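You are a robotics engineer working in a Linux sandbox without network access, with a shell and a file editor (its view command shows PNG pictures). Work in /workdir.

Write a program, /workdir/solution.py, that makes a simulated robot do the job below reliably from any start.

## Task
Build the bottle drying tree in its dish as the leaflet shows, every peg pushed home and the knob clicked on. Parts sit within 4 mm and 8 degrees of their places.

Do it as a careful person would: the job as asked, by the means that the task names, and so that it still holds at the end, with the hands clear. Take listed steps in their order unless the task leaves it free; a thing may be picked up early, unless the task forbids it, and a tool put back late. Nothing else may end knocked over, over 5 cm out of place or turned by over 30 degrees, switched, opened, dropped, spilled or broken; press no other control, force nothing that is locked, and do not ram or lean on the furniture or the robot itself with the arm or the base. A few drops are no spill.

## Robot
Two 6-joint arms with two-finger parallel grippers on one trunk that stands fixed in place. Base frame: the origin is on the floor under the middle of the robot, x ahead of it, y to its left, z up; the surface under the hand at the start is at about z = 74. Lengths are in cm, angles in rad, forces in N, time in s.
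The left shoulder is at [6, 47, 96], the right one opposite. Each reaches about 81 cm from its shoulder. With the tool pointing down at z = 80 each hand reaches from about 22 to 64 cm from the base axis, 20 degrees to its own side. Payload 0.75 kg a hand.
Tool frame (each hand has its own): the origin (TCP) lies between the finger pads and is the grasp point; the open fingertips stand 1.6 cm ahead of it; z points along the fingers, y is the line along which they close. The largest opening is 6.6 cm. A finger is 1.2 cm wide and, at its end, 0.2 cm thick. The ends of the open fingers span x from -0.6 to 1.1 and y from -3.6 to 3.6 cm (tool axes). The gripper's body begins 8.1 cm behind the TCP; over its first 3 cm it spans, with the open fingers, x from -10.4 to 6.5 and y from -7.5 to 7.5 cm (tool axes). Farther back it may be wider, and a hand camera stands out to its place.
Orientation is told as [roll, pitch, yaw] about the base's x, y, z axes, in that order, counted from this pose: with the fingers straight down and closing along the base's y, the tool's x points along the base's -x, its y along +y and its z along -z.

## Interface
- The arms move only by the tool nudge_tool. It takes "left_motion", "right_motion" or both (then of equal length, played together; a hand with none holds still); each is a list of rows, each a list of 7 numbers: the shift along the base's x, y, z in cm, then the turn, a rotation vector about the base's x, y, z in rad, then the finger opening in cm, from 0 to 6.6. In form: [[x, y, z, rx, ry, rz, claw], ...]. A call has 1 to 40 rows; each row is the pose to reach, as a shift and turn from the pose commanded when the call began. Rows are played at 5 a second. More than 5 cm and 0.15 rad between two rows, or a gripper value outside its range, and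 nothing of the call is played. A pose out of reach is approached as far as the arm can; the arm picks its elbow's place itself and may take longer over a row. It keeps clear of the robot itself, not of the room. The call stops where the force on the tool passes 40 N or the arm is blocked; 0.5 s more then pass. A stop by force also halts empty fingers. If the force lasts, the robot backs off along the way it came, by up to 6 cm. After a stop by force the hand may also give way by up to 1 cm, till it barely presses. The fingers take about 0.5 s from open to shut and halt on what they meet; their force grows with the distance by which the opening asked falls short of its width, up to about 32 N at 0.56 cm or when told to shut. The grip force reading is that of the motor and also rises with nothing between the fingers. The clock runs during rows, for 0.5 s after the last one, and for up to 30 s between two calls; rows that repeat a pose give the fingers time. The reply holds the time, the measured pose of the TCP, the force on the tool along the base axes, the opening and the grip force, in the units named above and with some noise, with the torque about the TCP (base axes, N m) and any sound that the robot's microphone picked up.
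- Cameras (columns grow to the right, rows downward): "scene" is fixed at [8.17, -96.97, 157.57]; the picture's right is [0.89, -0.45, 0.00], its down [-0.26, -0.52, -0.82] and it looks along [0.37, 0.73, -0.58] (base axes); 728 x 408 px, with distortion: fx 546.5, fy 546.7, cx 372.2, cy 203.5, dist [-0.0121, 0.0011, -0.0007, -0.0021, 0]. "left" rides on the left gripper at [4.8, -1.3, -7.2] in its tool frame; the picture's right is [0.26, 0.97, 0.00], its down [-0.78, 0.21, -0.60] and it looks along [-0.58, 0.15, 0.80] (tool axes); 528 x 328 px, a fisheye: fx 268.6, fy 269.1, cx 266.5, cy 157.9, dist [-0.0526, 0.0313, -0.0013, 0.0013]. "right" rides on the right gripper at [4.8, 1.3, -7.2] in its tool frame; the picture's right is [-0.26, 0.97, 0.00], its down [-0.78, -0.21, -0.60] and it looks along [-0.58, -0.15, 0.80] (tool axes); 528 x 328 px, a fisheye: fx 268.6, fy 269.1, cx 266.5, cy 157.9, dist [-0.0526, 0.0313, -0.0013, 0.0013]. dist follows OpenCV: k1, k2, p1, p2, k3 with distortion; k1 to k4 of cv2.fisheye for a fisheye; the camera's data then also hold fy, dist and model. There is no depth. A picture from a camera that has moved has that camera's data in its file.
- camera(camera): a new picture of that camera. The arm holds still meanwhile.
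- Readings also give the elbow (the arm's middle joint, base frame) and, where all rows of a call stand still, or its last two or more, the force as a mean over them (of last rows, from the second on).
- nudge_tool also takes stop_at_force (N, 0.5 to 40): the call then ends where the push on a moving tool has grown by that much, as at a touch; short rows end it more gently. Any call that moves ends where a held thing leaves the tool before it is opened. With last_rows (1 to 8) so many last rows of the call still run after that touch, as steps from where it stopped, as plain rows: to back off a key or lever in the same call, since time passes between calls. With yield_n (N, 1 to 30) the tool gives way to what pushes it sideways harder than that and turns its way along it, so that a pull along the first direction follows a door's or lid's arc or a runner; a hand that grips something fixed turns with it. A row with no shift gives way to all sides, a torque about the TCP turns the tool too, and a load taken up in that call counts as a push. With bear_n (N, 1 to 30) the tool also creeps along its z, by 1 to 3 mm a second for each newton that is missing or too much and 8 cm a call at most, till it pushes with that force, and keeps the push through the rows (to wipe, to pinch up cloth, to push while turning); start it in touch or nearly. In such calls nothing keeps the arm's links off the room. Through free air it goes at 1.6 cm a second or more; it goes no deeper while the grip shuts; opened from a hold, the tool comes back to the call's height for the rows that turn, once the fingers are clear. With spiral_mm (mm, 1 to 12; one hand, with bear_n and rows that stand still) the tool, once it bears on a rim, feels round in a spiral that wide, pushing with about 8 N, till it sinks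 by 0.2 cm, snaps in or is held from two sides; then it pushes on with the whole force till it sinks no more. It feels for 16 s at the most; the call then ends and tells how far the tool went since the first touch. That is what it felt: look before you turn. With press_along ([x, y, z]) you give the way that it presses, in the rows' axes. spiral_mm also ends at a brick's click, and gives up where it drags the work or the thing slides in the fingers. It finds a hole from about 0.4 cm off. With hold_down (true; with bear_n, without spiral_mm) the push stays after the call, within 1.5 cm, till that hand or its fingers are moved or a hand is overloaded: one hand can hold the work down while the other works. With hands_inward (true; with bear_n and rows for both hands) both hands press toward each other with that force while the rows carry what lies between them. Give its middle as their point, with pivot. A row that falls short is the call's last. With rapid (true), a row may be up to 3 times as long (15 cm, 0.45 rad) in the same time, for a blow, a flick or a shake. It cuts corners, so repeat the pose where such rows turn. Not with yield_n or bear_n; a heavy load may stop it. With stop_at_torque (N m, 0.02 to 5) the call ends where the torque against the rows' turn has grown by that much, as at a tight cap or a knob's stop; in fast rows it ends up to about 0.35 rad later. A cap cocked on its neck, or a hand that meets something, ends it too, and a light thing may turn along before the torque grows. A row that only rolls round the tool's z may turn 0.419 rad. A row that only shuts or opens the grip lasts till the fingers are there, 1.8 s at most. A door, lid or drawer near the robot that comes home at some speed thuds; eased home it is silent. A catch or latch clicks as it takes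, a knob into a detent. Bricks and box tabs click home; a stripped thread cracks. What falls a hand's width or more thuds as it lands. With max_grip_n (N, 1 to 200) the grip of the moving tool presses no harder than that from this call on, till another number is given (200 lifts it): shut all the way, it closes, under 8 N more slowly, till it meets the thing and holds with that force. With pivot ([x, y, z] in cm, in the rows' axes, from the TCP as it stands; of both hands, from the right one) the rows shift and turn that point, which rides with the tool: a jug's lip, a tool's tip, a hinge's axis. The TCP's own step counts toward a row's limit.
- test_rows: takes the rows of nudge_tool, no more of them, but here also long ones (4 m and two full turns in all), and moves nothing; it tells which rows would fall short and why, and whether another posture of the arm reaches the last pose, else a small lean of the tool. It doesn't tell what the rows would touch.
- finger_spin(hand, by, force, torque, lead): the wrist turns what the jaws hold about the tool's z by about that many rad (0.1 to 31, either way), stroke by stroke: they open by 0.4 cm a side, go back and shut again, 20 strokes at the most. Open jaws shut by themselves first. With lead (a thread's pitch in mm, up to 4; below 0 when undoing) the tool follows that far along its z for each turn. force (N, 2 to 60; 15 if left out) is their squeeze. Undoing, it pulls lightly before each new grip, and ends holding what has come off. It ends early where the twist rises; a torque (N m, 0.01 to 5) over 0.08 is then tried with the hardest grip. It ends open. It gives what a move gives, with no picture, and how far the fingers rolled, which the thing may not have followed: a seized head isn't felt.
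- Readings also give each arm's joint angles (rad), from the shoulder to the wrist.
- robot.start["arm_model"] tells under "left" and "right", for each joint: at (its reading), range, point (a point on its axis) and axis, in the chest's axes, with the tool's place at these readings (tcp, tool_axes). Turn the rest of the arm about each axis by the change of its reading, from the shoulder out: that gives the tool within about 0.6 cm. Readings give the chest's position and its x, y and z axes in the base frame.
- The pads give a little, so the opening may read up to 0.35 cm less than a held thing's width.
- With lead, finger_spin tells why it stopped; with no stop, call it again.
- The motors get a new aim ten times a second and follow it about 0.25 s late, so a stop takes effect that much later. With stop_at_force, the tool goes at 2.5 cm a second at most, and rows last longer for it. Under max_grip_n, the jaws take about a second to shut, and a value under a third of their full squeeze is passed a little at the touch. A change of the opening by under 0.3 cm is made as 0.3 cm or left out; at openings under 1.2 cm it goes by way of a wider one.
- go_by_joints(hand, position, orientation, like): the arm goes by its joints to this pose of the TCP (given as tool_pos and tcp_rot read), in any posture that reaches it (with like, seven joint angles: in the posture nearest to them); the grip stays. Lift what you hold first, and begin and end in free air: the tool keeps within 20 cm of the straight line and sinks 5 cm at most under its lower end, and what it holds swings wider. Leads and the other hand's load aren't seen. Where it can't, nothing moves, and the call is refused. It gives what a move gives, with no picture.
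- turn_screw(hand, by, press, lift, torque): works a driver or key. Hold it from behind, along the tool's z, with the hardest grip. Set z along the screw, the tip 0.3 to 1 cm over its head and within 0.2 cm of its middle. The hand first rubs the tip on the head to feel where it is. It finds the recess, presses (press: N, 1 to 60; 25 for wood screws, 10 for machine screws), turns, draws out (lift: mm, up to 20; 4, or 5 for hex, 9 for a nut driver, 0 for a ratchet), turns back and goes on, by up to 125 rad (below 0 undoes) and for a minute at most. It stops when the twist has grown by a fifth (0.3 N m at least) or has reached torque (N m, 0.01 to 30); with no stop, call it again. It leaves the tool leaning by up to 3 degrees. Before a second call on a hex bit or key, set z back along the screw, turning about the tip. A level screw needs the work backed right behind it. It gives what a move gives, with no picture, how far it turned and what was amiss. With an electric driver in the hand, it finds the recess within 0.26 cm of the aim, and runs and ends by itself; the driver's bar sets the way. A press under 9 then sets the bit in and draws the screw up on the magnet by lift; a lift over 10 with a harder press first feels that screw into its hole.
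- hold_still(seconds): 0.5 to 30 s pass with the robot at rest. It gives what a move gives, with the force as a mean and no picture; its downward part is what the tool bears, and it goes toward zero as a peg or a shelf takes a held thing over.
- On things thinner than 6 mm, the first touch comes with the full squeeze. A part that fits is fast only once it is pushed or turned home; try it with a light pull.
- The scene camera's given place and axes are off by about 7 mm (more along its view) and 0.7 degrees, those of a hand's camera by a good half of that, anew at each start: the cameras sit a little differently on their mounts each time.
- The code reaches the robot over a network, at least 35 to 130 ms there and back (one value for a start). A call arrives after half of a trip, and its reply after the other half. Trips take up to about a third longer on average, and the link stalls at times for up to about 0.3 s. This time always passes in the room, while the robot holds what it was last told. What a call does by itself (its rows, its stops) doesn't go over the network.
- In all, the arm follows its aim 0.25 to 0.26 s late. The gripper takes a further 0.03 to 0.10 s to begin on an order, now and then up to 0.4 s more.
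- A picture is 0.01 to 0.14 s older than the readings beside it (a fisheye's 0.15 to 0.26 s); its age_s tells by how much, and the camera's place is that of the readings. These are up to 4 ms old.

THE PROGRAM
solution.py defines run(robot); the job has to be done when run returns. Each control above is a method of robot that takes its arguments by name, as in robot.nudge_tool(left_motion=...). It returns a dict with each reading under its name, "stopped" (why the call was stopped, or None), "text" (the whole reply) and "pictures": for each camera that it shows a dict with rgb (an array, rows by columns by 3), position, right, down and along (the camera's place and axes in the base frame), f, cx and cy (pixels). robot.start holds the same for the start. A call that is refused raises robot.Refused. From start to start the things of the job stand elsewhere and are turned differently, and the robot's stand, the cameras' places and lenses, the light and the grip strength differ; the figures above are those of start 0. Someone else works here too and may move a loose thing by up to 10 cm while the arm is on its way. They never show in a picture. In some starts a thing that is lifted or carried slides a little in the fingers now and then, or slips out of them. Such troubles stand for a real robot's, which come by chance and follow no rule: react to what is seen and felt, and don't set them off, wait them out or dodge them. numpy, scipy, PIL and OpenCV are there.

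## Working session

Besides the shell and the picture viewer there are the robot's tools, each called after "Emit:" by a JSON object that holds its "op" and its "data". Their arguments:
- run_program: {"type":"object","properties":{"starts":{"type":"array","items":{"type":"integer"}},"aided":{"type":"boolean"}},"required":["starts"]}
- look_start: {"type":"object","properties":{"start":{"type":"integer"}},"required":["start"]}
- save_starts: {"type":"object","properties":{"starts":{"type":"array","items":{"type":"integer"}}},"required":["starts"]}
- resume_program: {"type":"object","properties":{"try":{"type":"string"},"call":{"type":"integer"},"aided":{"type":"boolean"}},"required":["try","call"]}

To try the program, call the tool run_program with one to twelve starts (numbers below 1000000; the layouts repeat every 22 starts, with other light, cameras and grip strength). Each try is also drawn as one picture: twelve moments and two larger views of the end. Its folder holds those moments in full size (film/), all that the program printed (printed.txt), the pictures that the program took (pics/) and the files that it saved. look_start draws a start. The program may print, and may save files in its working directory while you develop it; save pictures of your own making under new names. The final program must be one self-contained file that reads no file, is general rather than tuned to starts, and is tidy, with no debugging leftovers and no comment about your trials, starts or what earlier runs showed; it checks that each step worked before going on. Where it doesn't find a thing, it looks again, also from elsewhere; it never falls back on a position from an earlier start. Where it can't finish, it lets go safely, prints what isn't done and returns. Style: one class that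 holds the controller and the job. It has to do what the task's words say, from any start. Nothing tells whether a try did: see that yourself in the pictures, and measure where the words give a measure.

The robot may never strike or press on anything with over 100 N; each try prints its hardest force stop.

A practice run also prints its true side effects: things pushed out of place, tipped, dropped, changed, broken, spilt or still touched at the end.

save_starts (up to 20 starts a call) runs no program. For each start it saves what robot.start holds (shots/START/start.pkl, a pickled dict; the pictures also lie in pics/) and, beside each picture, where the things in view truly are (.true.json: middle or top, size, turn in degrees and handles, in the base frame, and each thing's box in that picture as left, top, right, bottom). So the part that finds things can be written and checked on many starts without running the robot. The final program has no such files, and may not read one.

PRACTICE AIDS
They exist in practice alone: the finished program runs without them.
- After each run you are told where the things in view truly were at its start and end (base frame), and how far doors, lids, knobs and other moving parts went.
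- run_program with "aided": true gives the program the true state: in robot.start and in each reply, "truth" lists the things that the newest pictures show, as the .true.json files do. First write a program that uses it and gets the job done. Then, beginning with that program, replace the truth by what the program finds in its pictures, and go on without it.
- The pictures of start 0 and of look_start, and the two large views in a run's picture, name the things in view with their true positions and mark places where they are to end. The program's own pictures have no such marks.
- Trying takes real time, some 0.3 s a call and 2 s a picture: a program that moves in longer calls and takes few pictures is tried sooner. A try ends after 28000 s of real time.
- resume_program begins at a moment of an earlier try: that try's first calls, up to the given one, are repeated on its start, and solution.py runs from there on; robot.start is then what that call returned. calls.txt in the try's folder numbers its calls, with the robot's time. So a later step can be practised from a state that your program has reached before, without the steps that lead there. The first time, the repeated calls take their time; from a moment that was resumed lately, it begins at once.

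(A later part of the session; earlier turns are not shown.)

Emit:
{"op": "run_program", "data": {"starts": [13], "aided": true}}

```text
start 13: the program ran to its end; ended at 162 s after 107 calls; force stops 0; side effects: tree leaflet is still touched; picture: runs/006_start13/film.png
truly, at the start (base frame, cm): bottle tree dish middle [37.0, -1.0, 77.1], turned -90.0 degrees; bottle tree hub middle [39.6, 15.2, 78.5], turned -114.0 degrees; bottle peg middle [26.0, 27.5, 79.1], turned -90.0 degrees; bottle peg middle [34.5, 27.5, 79.1], turned -90.0 degrees; bottle peg middle [43.0, 27.5, 79.1], turned -90.0 degrees; bottle peg middle [26.0, 33.5, 79.1], turned -90.0 degrees; bottle tree hub middle [41.5, -18.5, 78.5], turned -90.0 degrees; bottle peg middle [34.5, 33.5, 79.1], turned -90.0 degrees; bottle peg middle [43.0, 33.5, 79.1], turned -90.0 degrees; bottle peg middle [26.0, -29.5, 79.1], turned -90.0 degrees; bottle peg middle [34.5, -29.5, 79.1], turned -90.0 degrees; bottle tree hub middle [23.4, 18.9, 78.5], turned 15.0 degrees; bottle peg middle [43.0, -29.5, 79.1], turned -90.0 degrees; bottle peg middle [26.0, -35.5, 79.1], turned -90.0 degrees; bottle peg middle [34.5, -35.5, 79.1], turned -90.0 degrees; bottle peg middle [43.0, -35.5, 79.1], turned -90.0 degrees
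truly, at the end (base frame, cm): bottle tree dish middle [37.0, -1.0, 77.1], turned -90.0 degrees; bottle tree hub middle [39.6, 15.2, 78.5], turned -114.0 degrees; bottle peg middle [43.0, 27.5, 79.1], turned -90.0 degrees; bottle peg middle [26.0, 33.5, 79.1], turned -90.0 degrees; bottle tree hub middle [41.5, -18.7, 78.5], turned -90.0 degrees; bottle peg middle [34.5, 33.5, 79.1], turned -90.0 degrees; bottle peg middle [43.0, 33.5, 79.1], turned -90.0 degrees; bottle peg middle [26.0, -29.5, 79.1], turned -90.0 degrees; bottle peg middle [34.5, -29.5, 79.1], turned -92.0 degrees; bottle tree hub middle [23.4, 18.9, 78.5], turned 15.0 degrees; bottle peg middle [43.0, -29.5, 79.1], turned -90.0 degrees; bottle peg middle [26.0, -35.5, 79.1], turned -90.0 degrees; bottle peg middle [34.5, -35.5, 79.1], turned -90.0 degrees; bottle peg middle [43.0, -35.5, 79.1], turned -90.0 degrees; teal stopper cup middle [28.2, -18.0, 77.4], turned -26.0 degrees; carrying knob middle [20.4, 5.0, 76.7], turned -105.0 degrees
Traceback (most recent call last):
  File "solution.py", line 758, in run
    try: job(s)
         ~~~^^^
  File "solution.py", line 797, in job
    pick(p,hh,1.2 if k=='knob' else .6,op)
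    ~~~~^^^^^^^^^^^^^^^^^^^^^^^^^^^^^^^^^^
  File "solution.py", line 784, in pick
    R.opening=op; s.go(R,G(9)); s.go(R,G(3)); v=s.look(R); s.track(v,p); s.settle(R,G(2),-UP); s.show(R,'hover'); v=s.look(R); s.track(v,p)
                                                                         ~~~~~~~~^^^^^^^^^^^^
  File "solution.py", line 361, in settle
    raise Trouble("the arm was stopped on its way")
<run_path>.Trouble: the arm was stopped on its way
```

```bash
cd /workdir; ls; wc -l src/*; cat build.sh; ls runs; cat runs/006_start13/dev.txt
```

```text
__pycache__
base.py
build.sh
cal1.py
cal2.py
cal3.py
cal4.pkl
cal4.py
cal5.py
cal6.py
cal7.py
e1.py
e2.py
e3.py
geo.py
kin.py
pics
runs
shots
solution.py
src
start0
t1.py
v
vis.py
x1.py
  194 src/00_head.py
  196 src/10_arms.py
  318 src/20_eyes.py
   52 src/dev.py
  760 total
#!/bin/bash
cd /workdir; if [ -z "$1" ]; then cat src/[0-9]*.py src/zz_run.py > solution.py; else cat src/[0-9]*.py src/dev.py $1 > solution.py; fi; python3 -m py_compile solution.py
002_start1
003_start4
004_start4
005_start4
006_start13
[0 0] True [-0.   -0.    0.   -0.36 -0.16 -0.42]
[1 1] True [-0.   -0.    0.01 -0.27 -0.    0.06]
[4 4]   track l peg 60 True n 98 sh 0.60 su 2.7 [34.5 27.5 75. ] yaw -90.0 tilt 0.0 d [-0. -0. -0.]
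[6 6]   track l hub 48 True n 331 sh 0.79 su 5.2 [39.6  15.19 75.  ] yaw -112.9 tilt 0.1 d [-0.   -0.01  0.  ]
[6 6]   track l hub 108 True n 217 sh 0.81 su 8.3 [23.41 18.86 75.  ] yaw 14.7 tilt 0.1 d [ 0.01 -0.04  0.  ]
[6 6]   track l peg 60 True n 157 sh 0.71 su 4.9 [34.52 27.49 75.  ] yaw -90.1 tilt 0.1 d [-0.   -0.04  0.  ]
[6 6]   track l peg 66 True n 126 sh 0.83 su 1.7 [42.97 27.48 75.  ] yaw -90.0 tilt 0.0 d [-0.03 -0.02  0.  ]
[6 6]   track l peg 90 True n 128 sh 0.87 su 1.9 [42.99 33.48 75.  ] yaw -90.0 tilt 0.1 d [-0.01 -0.02  0.  ]
[9 11]   track r hub 78 True n 298 sh 0.90 su 1.6 [ 41.5 -18.5  75. ] yaw -89.8 tilt 0.0 d [-0. -0. -0.]
[9 11]   track r peg 102 True n 112 sh 0.91 su 0.7 [ 34.51 -29.49  75.  ] yaw -90.0 tilt 0.0 d [0.01 0.01 0.  ]
[9 11]   track r peg 126 True n 102 sh 0.83 su 0.3 [ 34.5  -35.49  75.  ] yaw -90.0 tilt 0.0 d [ 0.    0.01 -0.  ]
[11 13]   track r hub 78 True n 321 sh 0.89 su 0.7 [ 41.49 -18.52  75.  ] yaw -90.0 tilt 0.1 d [-0. -0. -0.]
[11 13]   track r peg 114 True n 113 sh 0.90 su 0.6 [ 42.99 -29.49  75.  ] yaw -90.0 tilt 0.0 d [-0.01  0.01  0.  ]
[11 13] cup []
[11 13] knob [[ 20.2    5.14  75.  ]
 [ 55.6  -23.66  75.  ]
 [ 39.4  -28.76  75.  ]
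 [ 56.2  -10.46  75.  ]]
[11 13] [-0.   -0.01  0.01  0.04 -0.03 -0.06 -0.   -0.    0.   -0.   -0.   -0.   -0.   -0.    0.   -0.37 -0.16 -0.43 -0.02  0.16 -0.02] [-0.01  0.   -0.    0.02  0.01  0.01 -0.    0.    0.    0.    0.   -0.   -0.   -0.    0.01 -0.27 -0.01  0.06  0.12 -0.03  0.08]
[14 16]   track r hub 78 True n 612 sh 0.85 su 0.7 [ 41.49 -18.52  75.  ] yaw -90.0 tilt 0.1 d [ 0.  0. -0.]
[17 22] hover right [ 41.8  -18.22  84.27] lag [-4. -9.  3.  0. -7.  4.] F [-0.3, 0.1, 1.2] w 4.0 0.0
[18 22]   track r hub 78 True n 608 sh 0.81 su 1.8 [ 41.49 -18.52  75.  ] yaw -90.1 tilt 0.1 d [ 0.  0. -0.]
[20 26] miss [-0.    0.    0.    0.    0.05  0.02]
[22 27]   !! None {'left_mean force': [0.81, -0.72, -0.94], 'right_mean force': [0.12, 0.38, 2.76]}
[22 27] gripped right [ 41.7  -18.38  82.13] lag [-3. -6. -3.  1.  1.  2.] F [0.0, -0.6, 4.5] w 1.49 32.7
[25 31] lifted right [ 41.56 -18.38  96.1 ] lag [  2. -29. -24.   1.   4.   2.] F [0.5, 0.8, -3.3] w 1.49 33.2
[37 53] down right [ 41.7  -18.54  82.16] lag [-5. -6. -5. -1.  3.  3.] F [0.7, 0.2, 1.0] w 1.49 32.8
[38 55]   !! None {'left_mean force': [0.37, -0.38, -0.27], 'right_mean force': [-0.37, 0.04, 1.13]}
[42 60]   track r peg 102 True n 205 sh 0.92 su 2.3 [ 34.5  -29.49  75.  ] yaw -90.0 tilt 0.1 d [-0.  0.  0.]
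[45 65] hover right [ 34.79 -29.38  84.21] lag [-5. -6. -1.  3.  1. -2.] F [0.1, 0.7, 1.3] w 3.49 0.1
[46 65]   track r peg 102 True n 212 sh 0.90 su 0.5 [ 34.5  -29.49  75.  ] yaw -90.0 tilt 0.1 d [-0. -0.  0.]
[50 73] miss [ 0.    0.    0.01 -0.04  0.04 -0.17]
[52 74]   !! None {'left_mean force': [0.36, -0.16, -0.11], 'right_mean force': [-0.66, 0.02, 2.3]}
[52 74] gripped right [ 34.75 -29.42  82.28] lag [-3. -2. -4. -1. -1.  1.] F [-0.4, -1.1, 2.7] w 1.06 33.0
[55 78] lifted right [ 34.78 -29.42  96.55] lag [ -1. -23. -19.   3.   4.  -0.] F [0.4, 0.1, -2.1] w 1.06 33.2
[67 101] down right [ 34.76 -29.46  82.31] lag [-1.  1. -2. -6. -4.  5.] F [-0.4, 0.5, 2.6] w 1.06 33.1
[68 103]   !! None {'left_mean force': [0.3, -0.18, -0.09], 'right_mean force': [-0.67, 0.09, 2.65]}
[71 107]   track r cup 138 True n 150 sh 0.83 su 0.2 [ 28.04 -17.97  75.  ] yaw 0.1 tilt 0.0 d [-0.56  0.2  -0.  ]
[71 107] cup [ 28.6  -18.17  75.  ] 0.8333333333333334
[74 109]   track r cup 138 True n 360 sh 0.71 su 3.4 [ 28.09 -17.87  75.  ] yaw -4.5 tilt 0.1 d [ 0.05  0.1  -0.  ]
[77 115] hover right [ 28.35 -17.72  82.41] lag [-5. -1. -7.  4.  6. -4.] F [0.0, 1.4, 1.6] w 3.06 0.1
[78 115]   track r cup 138 True n 369 sh 0.72 su 2.6 [ 28.14 -17.85  74.99] yaw -2.9 tilt 0.2 d [ 0.05  0.02 -0.  ]
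[82 123] miss [-0.    0.    0.01 -0.17  0.14 -0.05]
[84 124]   !! None {'left_mean force': [0.13, -0.08, 0.32], 'right_mean force': [0.18, 1.0, 2.6]}
[84 124] gripped right [ 28.56 -17.86  80.39] lag [-3. -6.  0.  2.  1. -1.] F [0.8, 1.2, 3.5] w 0.85 33.2
[87 128] lifted right [ 28.5  -17.7   94.41] lag [ -1. -29. -18.  -2.   4.  -1.] F [1.1, 0.4, -2.4] w 0.85 33.0
[98 149] down right [ 28.52 -17.79  80.35] lag [ 2. -4.  0. -4. -0.  2.] F [0.9, -0.4, 7.1] w 0.85 32.9
[99 151]   !! None {'left_mean force': [0.18, -0.28, 0.11], 'right_mean force': [-0.34, -0.35, 0.4]}
[102 154]   track r knob 144 True n 44 sh 0.61 su 3.0 [61.19 -8.12 75.  ] yaw 13.7 tilt 0.0 d [4.39 2.59 0.  ]
[102 154] knob [ 56.8  -10.71  75.  ] 0.6136363636363636
[105 158]   track r knob 144 False n 40 sh 0.47 su 0.5 [61.19 -8.12 75.  ] yaw 13.7 tilt 0.0 d [0. 0. 0.]
[107 162]   !! None {'right hand out of reach, approached as far as the arm can': 'row 5 (row 5: joint 2 at its end (1 is at the shoulder); short by 0.5 cm and 0.0 rad)'}
[107 162] Traceback (most recent call last):
  File "solution.py", line 758, in run
    try: job(s)
         ~~~^^^
  File "solution.py", line 797, in job
    pick(p,hh,1.2 if k=='knob' else .6,op)
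    ~~~~^^^^^^^^^^^^^^^^^^^^^^^^^^^^^^^^^^
  File "solution.py", line 784, in pick
    R.opening=op; s.go(R,G(9)); s.go(R,G(3)); v=s.look(R); s.track(v,p); s.settle(R,G(2),-UP); s.show(R,'hover'); v=s.look(R); s.track(v,p)
                                                                         ~~~~~~~~^^^^^^^^^^^^
  File "solution.py", line 361, in settle
    raise Trouble("the arm was stopped on its way")
<run_path>.Trouble: the arm was stopped on its way
```

```bash
cd /workdir; cat src/00_head.py src/10_arms.py
```

```text
"""Builds the bottle drying tree: three hubs with four pegs each, the cup and the knob.

Lengths are in cm, angles in rad and forces in N. Poses are 4 x 4 matrices in the base frame.
"""
from types import SimpleNamespace as Record

import cv2
import numpy as np
from scipy.spatial.transform import Rotation

HANDS = ("left", "right")
UP = np.array([0.0, 0.0, 1.0])
FINGERS_DOWN = np.diag([-1.0, 1.0, -1.0])
QUARTER = np.pi / 2

# The arms.
JOINT_SIGN = {"left": -1.0, "right": 1.0}
UPPER_ARM = np.array([5.955, 0.0, 30.0])
FOREARM = 30.0
HAND_LENGTH = 19.97
WRIST_REACH = 60.3
JOINT_LOW = np.array([-3.05, -1.81, 0.04, -3.05, 0.12, -3.05])
JOINT_HIGH = np.array([3.05, 1.22, 3.1, 3.05, 2.19, 3.05])
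DEAD_BAND = np.array([0.006, 0.012, 0.010, 0.002, 0.005, 0.006])
OPEN = 6.6

# The kit.
BOARD = 75.0
POST_HALF = 0.8
POST_HEIGHT = 1.62
DISH_SEAT = 2.6
HUB_SEAT = 5.38
SOCKET_SLANT = 0.715
SOCKET_MOUTH = np.array([3.21, 0.0, 3.42])
PEG_LENGTH = 8.2
PEG_PLUG = 2.3


def unit(v):
    v = np.asarray(v, float)
    return v / np.linalg.norm(v)


def turn(vector):
    return cv2.Rodrigues(np.asarray(vector, float))[0]


def turn_of(matrix):
    return Rotation.from_matrix(matrix).as_rotvec()


def about_y(angle):
    c, s = np.cos(angle), np.sin(angle)
    return np.array([[c, 0.0, s], [0.0, 1.0, 0.0], [-s, 0.0, c]])


def about_z(angle):
    c, s = np.cos(angle), np.sin(angle)
    return np.array([[c, -s, 0.0], [s, c, 0.0], [0.0, 0.0, 1.0]])


def pose(rotation=np.eye(3), place=(0.0, 0.0, 0.0)):
    frame = np.eye(4)
    frame[:3, :3], frame[:3, 3] = rotation, place
    return frame


def inverse(frame):
    return pose(frame[:3, :3].T, -frame[:3, :3].T @ frame[:3, 3])


def carry(frame, points):
    return np.asarray(points, float) @ frame[:3, :3].T + frame[:3, 3]


def shifted(frame, shift):
    return pose(frame[:3, :3], frame[:3, 3] + shift)


def nudged(frame, twist):
    """The frame turned about its own origin by twist[:3] and shifted by twist[3:]."""
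    return pose(turn(twist[:3]) @ frame[:3, :3], frame[:3, 3] + twist[3:])


def twist_between(start, end):
    return np.r_[turn_of(end[:3, :3] @ start[:3, :3].T), end[:3, 3] - start[:3, 3]]


def heading(frame):
    return np.arctan2(frame[1, 0], frame[0, 0])


def wrapped(angle, period=2 * np.pi):
    return (angle + period / 2) % period - period / 2


def hand_turn(yaw, lean=0.0):
    """Fingers down, then leant to point outwards along the heading yaw."""
    return about_z(yaw) @ about_y(-lean) @ FINGERS_DOWN


def lathe(profile, rings, outlines, frame=np.eye(4)):
    """A solid of revolution; rings and outlines number the corners and sides that show as edges."""
    profile = np.array(profile, float)
    low = profile[:, 1].min() - 0.1
    polygon = np.vstack([profile, profile[::-1] * [-1, 1]])
    cells = np.round((polygon + [0.2, -low]) * 50).astype(np.int32)
    section = np.zeros((cells[:, 1].max() + 5, cells[:, 0].max() + 5), np.uint8)
    cv2.fillPoly(section, [cells], 1)
    section = cv2.erode(section, np.ones((3, 3), np.uint8))[:, 10:] > 0
    return Record(round=True, profile=profile, rings=rings, outlines=outlines, frame=frame,
                  low=low, section=section)


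def square_post(height, yaw):
    return Record(round=False, frame=pose(about_z(yaw), UP * height))


def contains(solid, points):
    x, y, z = np.moveaxis(carry(inverse(solid.frame), points), -1, 0)
    if solid.round:
        rows, columns = solid.section.shape
        return solid.section[np.clip(((z - solid.low) * 50 + 0.5).astype(int), 0, rows - 1),
                             np.minimum((np.hypot(x, y) * 50 + 0.5).astype(int), columns - 1)]
    side = np.maximum(abs(x), abs(y))
    return ((side < POST_HALF - 0.02) & (z > -0.1) & (z < POST_HEIGHT - 0.02)
            & (side + z < POST_HALF + POST_HEIGHT - 0.18))


def edges(solid, eye, step):
    """Points on the creases of a solid and on its outline from the eye, with their tangents."""
    eye = carry(inverse(solid.frame), eye)
    points, tangents = [], []

    def line(a, b, tangent):
        count = max(1, int(np.linalg.norm(b - a) / step))
        points.append(a + (np.arange(count)[:, None] + 0.5) / count * (b - a))
        tangents.append(np.tile(tangent, (count, 1)))

    if solid.round:
        for r, z in solid.profile[list(solid.rings)]:
            a = np.linspace(0, 2 * np.pi, int(np.clip(2 * np.pi * r / step, 10, 140)), endpoint=False)
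            points.append(np.c_[r * np.cos(a), r * np.sin(a), np.full(len(a), z)])
            tangents.append(np.c_[-np.sin(a), np.cos(a), np.zeros(len(a))])
        for k in solid.outlines:
            (r0, z0), (r1, z1) = solid.profile[k:k + 2]
            out, up = unit([z1 - z0, r0 - r1])
            cosine = (out * r0 + up * (z0 - eye[2])) / (out * np.hypot(*eye[:2]) + 1e-9)
            if abs(cosine) < 0.97:
                for side in (-1, 1):
                    spin = about_z(np.arctan2(eye[1], eye[0]) + side * np.arccos(cosine))
                    line(spin @ [r0, 0, z0], spin @ [r1, 0, z1], spin @ [-up, 0, out])
    else:
        h, top, neck = POST_HALF, POST_HALF - 0.15, POST_HEIGHT - 0.15
        for k in range(4):
            spin = about_z(k * QUARTER)
            for a, b in (([h, -h, 0], [h, h, 0]), ([h, h, 0], [h, h, neck]),
                         ([h, -h, neck], [h, h, neck]),
                         ([top, -top, POST_HEIGHT], [top, top, POST_HEIGHT])):
                line(spin @ a, spin @ b, unit(spin @ b - spin @ a))
    if not points:
        return np.zeros((0, 3)), np.zeros((0, 3))
    return carry(solid.frame, np.vstack(points)), np.vstack(tangents) @ solid.frame[:3, :3].T


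def socket_frame(k):
    """The mouth of a hub's socket in the hub's frame, z pointing out of it."""
    return pose(about_z(k * QUARTER)) @ pose(about_y(SOCKET_SLANT), SOCKET_MOUTH)


def dome(radius, rise, height, first, count):
    return [(radius * np.cos(a), height + rise * np.sin(a)) for a in np.linspace(first, QUARTER, count)]


SHAPES = {
    "dish": [lathe([(0, 0), (8.2, 0), (9.3, 1.8), (9.0, 1.8), (8.0, 0.4), (3.0, 0.4), (1.8, DISH_SEAT),
                    (0, DISH_SEAT)], (1, 2, 4, 5, 6), (5,)), square_post(DISH_SEAT, 0.0)],
    "hub": [lathe([(0, 0), (1.7, 0), (1.7, HUB_SEAT - 0.03), (0, HUB_SEAT - 0.03)], (1, 2), (1,)),
            square_post(HUB_SEAT, QUARTER / 2)]
           + [lathe([(0, -3), (0.92, -3), (0.92, 0), (0.61, 0), (0.61, -2), (0, -2)], (2, 3), (1,),
                    socket_frame(k)) for k in range(4)],
    "peg": [lathe([(0, 0), (0.56, 0), (0.56, PEG_PLUG), (0.85, PEG_PLUG), (0.85, 2.6), (0.59, 2.6)]
                  + dome(0.59, 0.59, PEG_LENGTH - 0.59, 0, 7), (1, 3, 4), (1, 5, 6, 7, 8, 9, 10))],
    "holder": [lathe([(0.7, 0), (1.07, 0), (1.07, 1.55), (0.7, 1.55), (0.7, 0)], (1, 2), (1,))],
    "cup": [lathe([(0, 0), (1.7, 0), (1.7, 2.0), (2.4, 2.0), (2.9, 3.9), (2.6, 3.9), (2.2, 2.3), (0.49, 2.3),
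                   (0.49, 4.7), (0.38, 4.8), (0, 4.8)], (4, 5, 6, 7, 9), (3, 7))],
    "knob": [lathe([(0, 0), (0.99, 0), (0.99, 1.37)] + dome(1.5, 1.255, 2.31, -0.85, 21), (1,),
                   (1, *range(3, 22)))],
}

# Seeing.
WOBBLE = 0.002
SIGHT_STEPS = np.r_[0.08, 0.16, 0.26, np.arange(0.4, 4, 0.14), np.arange(4, 14, 0.3)]
BOUNDS = {"dish": (1.5, 9.5), "hub": (3.5, 4.2), "peg": (4.1, 4.3), "cup": (2.6, 3.4), "knob": (1.9, 2.2)}


class Trouble(Exception):
    """A step that did not work."""


class TreeBuilder:
    """Controls both arms, keeps track of the parts, and does the job."""

    def __init__(self, robot):
        self.robot = robot
        self.reading = robot.start
        self.sounds = []
        self.parts = []
        self.arms = {hand: self.new_arm(hand, 21 * k) for k, hand in enumerate(HANDS)}
        spread = np.r_[0.012, 0.015, 0.02, 0.035, 0.035, 0.035, [WOBBLE] * 6, [0.006] * 3, [0.4] * 3, 0.3, 0.3, 0.5]
        self.doubt = np.diag(np.tile(spread, 2) ** 2)

    def new_arm(self, hand, slot):
        """errors: joint offsets, their passing wobble, the camera's turn and shift, the base's shift."""
        start = self.robot.start
        shoulder = np.add(start["chest position"], start["arm_model"][hand]["point"][1])
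        tool = self.read_pose(hand)
        return Record(name=hand, slot=slot, shoulder=shoulder, sign=JOINT_SIGN[hand], aim=tool,
                      mount=inverse(tool) @ self.given_camera(start["pictures"][hand]),
                      errors=np.zeros(21), seen_at=None, trim=np.zeros(6), opening=OPEN, load=None)

    def other(self, arm):
        return self.arms["left" if arm.name == "right" else "right"]

    # ---------------------------------------------------------------- kinematics

    @staticmethod
    def chain(arm, q):
        """The tool's pose, and each joint's axis and a point on it."""
        waist = about_z(arm.sign * q[0])
        upper = waist @ about_y(q[1])
        fore = upper @ about_y(q[2])
        roll = fore @ about_z(arm.sign * q[3])
        hand = roll @ about_y(q[4])
        elbow = arm.shoulder + upper @ UPPER_ARM
        wrist = elbow + FOREARM * fore[:, 2]
        tool = pose(hand @ about_z(arm.sign * q[5]), wrist + HAND_LENGTH * hand[:, 2])
        axes = np.array([arm.sign * UP, waist[:, 1], waist[:, 1], arm.sign * fore[:, 2], roll[:, 1],
                         arm.sign * hand[:, 2]])
        return tool, axes, np.array([arm.shoulder, arm.shoulder, elbow, wrist, wrist, wrist])

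    def jacobian(self, arm, q, point=None):
        """Turn and shift of a point of the tool for each joint's motion."""
        tool, axes, pivots = self.chain(arm, q)
        point = tool[:3, 3] if point is None else point
        return np.vstack([axes.T, np.cross(axes, point - pivots).T])

    @staticmethod
    def solve(arm, tool):
        """Joint angles for a pose, elbow up; a pose beyond reach gives the stretched arm."""
        wrist = tool[:3, 3] - HAND_LENGTH * tool[:3, 2] - arm.shoulder
        upper, kink = np.linalg.norm(UPPER_ARM), np.arctan2(UPPER_ARM[0], UPPER_ARM[2])
        bend = np.arccos(np.clip((wrist @ wrist - upper ** 2 - FOREARM ** 2) / (2 * upper * FOREARM), -1, 1))
        waist = np.arctan2(wrist[1], wrist[0])
        lift = (np.arctan2(np.hypot(*wrist[:2]), wrist[2]) - kink
                - np.arctan2(FOREARM * np.sin(bend), upper + FOREARM * np.cos(bend)))
        rest = (about_z(waist) @ about_y(lift + bend + kink)).T @ tool[:3, :3]
        return np.array([arm.sign * waist, lift, bend + kink, arm.sign * np.arctan2(rest[1, 2], rest[0, 2]),
                         np.arccos(np.clip(rest[2, 2], -1, 1)), arm.sign * np.arctan2(rest[2, 1], -rest[2, 0])])

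    def joints_for(self, arm, tool):
        """The joint readings at which the tool truly has this pose."""
        return self.solve(arm, shifted(tool, -arm.errors[18:])) - arm.errors[:6] - arm.errors[6:12]

    def true_tool(self, arm, q):
        return shifted(self.chain(arm, q + arm.errors[:6] + arm.errors[6:12])[0], arm.errors[18:])

    def read_pose(self, hand):
        angles = Rotation.from_euler("xyz", self.reading[hand + "_tcp_rot"]).as_matrix()
        return pose(angles @ FINGERS_DOWN, self.reading[hand + "_tool_pos"])

    def joints(self, arm):
        return self.solve(arm, self.read_pose(arm.name))

    def tool(self, arm):
        return self.true_tool(arm, self.joints(arm))

    def width(self, arm):
        return self.reading[arm.name + "_width"]

    # ---------------------------------------------------------------- motion

    def note(self, reply):
        self.reading = reply
        self.sounds += [line for line in reply["text"].split("\n") if line.startswith(("sound", "heard"))]

    def play(self, paths, **options):
        """Plays joint aims, given for each hand's name, as rows. False if the call was cut short."""
        count = max(len(path) for path in paths.values())
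        for first in range(0, count, 40):
            rows, aims = {}, {}
            for hand, path in paths.items():
                arm, rows[hand + "_motion"] = self.arms[hand], []
                for k in range(first, min(count, first + 40)):
                    aims[hand] = self.chain(arm, path[min(k, len(path) - 1)])[0]
                    twist = twist_between(arm.aim, aims[hand]).tolist()
                    rows[hand + "_motion"].append(twist[3:] + twist[:3] + [float(arm.opening)])
            self.note(self.robot.nudge_tool(**rows, **options))
            for hand in paths:
                self.arms[hand].aim = aims[hand]
            if self.reading["stopped"] or "out of reach" in self.reading["text"]:
                for hand in paths:
                    self.arms[hand].aim = self.read_pose(hand)
                return False
        return True

    def aimed(self, arm):
        return self.solve(arm, arm.aim)

    def between(self, arm, start, end, step=3.5, swing=0.12):
        """Joint aims from start to end, the start left out, spaced so that the rows are short enough."""
        count = 1
        while True:
            path = [start + (end - start) * k / count for k in range(count + 1)]
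            tools = [self.chain(arm, q)[0] for q in path]
            twists = np.array([twist_between(a, b) for a, b in zip(tools, tools[1:])])
            excess = max(np.linalg.norm(twists[:, :3], axis=1).max() / swing,
                         np.linalg.norm(twists[:, 3:], axis=1).max() / step)
            if excess <= 1:
                return path[1:]
            count = max(count + 1, int(count * excess))

    def through(self, arm, stations, step=3.5, swing=0.12):
        path = [self.aimed(arm)]
        for q in stations:
            path += self.between(arm, path[-1], q, step, swing)
        return path[1:]

    def lag(self, arm, q, ways):
        """How far the aim must lead joints that move these ways, against friction and weight."""
        tool, _, pivots = self.chain(arm, q)
        outward = about_z(arm.sign * q[0])[:, 0]
        hand = (tool[:3, 3] + pivots[3]) / 2
        sag = np.array([0, 4.2e-4 * (hand - pivots[1]) @ outward, 2.5e-4 * (hand - pivots[2]) @ outward, 0, 0, 0])
        return DEAD_BAND * ways - sag + arm.trim

    def slide(self, arm, goal, step=1.5, rest=0):
        """Moves the tool to a true pose along a straight line."""
        start, q = self.tool(arm), self.joints(arm)
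        twist = twist_between(start, goal)
        count = int(max(np.linalg.norm(twist[3:]) / step, np.linalg.norm(twist[:3]) / 0.1)) + 1
        stations = []
        for k in range(1, count + 1):
            previous, q = q, self.joints_for(arm, nudged(start, twist * k / count))
            stations.append(q + self.lag(arm, q, np.clip((q - previous) * count / 0.005, -1, 1)))
        path = self.through(arm, stations, 4.5, 0.14)
        return self.play({arm.name: path + path[-1:] * rest})

    def ways(self, arm, q, direction):
        return np.where(np.linalg.solve(self.jacobian(arm, q), np.r_[0, 0, 0, direction]) < 0, -1.0, 1.0)

    def settle(self, arm, goal, direction, tolerance=0.06, tries=3):
        """Brings the tool exactly to a true pose, each joint arriving the way it will go on."""
        q = self.joints_for(arm, goal)
        ways = self.ways(arm, q, direction)
        for _ in range(tries):
            aim = q + self.lag(arm, q, ways)
            back = ways * (2.6 * DEAD_BAND + 0.004)
            path = self.through(arm, [aim - back], 2.0, 0.08)
            if not self.play({arm.name: path + [aim - back, aim - back / 4, aim - back / 10, aim, aim]}):
                raise Trouble("the arm was stopped on its way")
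            arm.trim = np.clip(arm.trim + q - self.joints(arm), -0.03, 0.03)
            miss = twist_between(self.tool(arm), goal)
            if np.linalg.norm(miss[3:] - direction * (miss[3:] @ direction)) < tolerance:
                break

    def advance(self, arm, shift, step=0.4, force=np.zeros(3), rest=1):
        """Goes on from a settled pose by a small shift, with the joints' lag as it is."""
        q, aim, start = self.joints(arm), self.aimed(arm), self.tool(arm)
        count = int(np.linalg.norm(shift) / step) + 1
        path = [aim + self.joints_for(arm, shifted(start, np.multiply(shift, k / count))) - q
                for k in range(1, count + 1)]
        return self.play({arm.name: path + path[-1:] * rest})

    def grip(self, arm, opening, force=200):
        arm.opening = opening
        self.play({arm.name: [self.aimed(arm)] * 2}, max_grip_n=force)
        return self.width(arm)

    def take_aim(self, arm):
        """Makes the commanded pose known by sending the arm to where it is."""
        q = self.joints(arm)
        aim = self.chain(arm, q + self.lag(arm, q, np.zeros(6)))[0]
        angles = Rotation.from_matrix(aim[:3, :3] @ FINGERS_DOWN).as_euler("xyz")
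        try:
            self.note(self.robot.go_by_joints(hand=arm.name, position=aim[:3, 3].tolist(),
                                              orientation=angles.tolist(), like=np.insert(q, 2, 0).tolist()))
            arm.aim = aim
        except self.robot.Refused:
            pass
```

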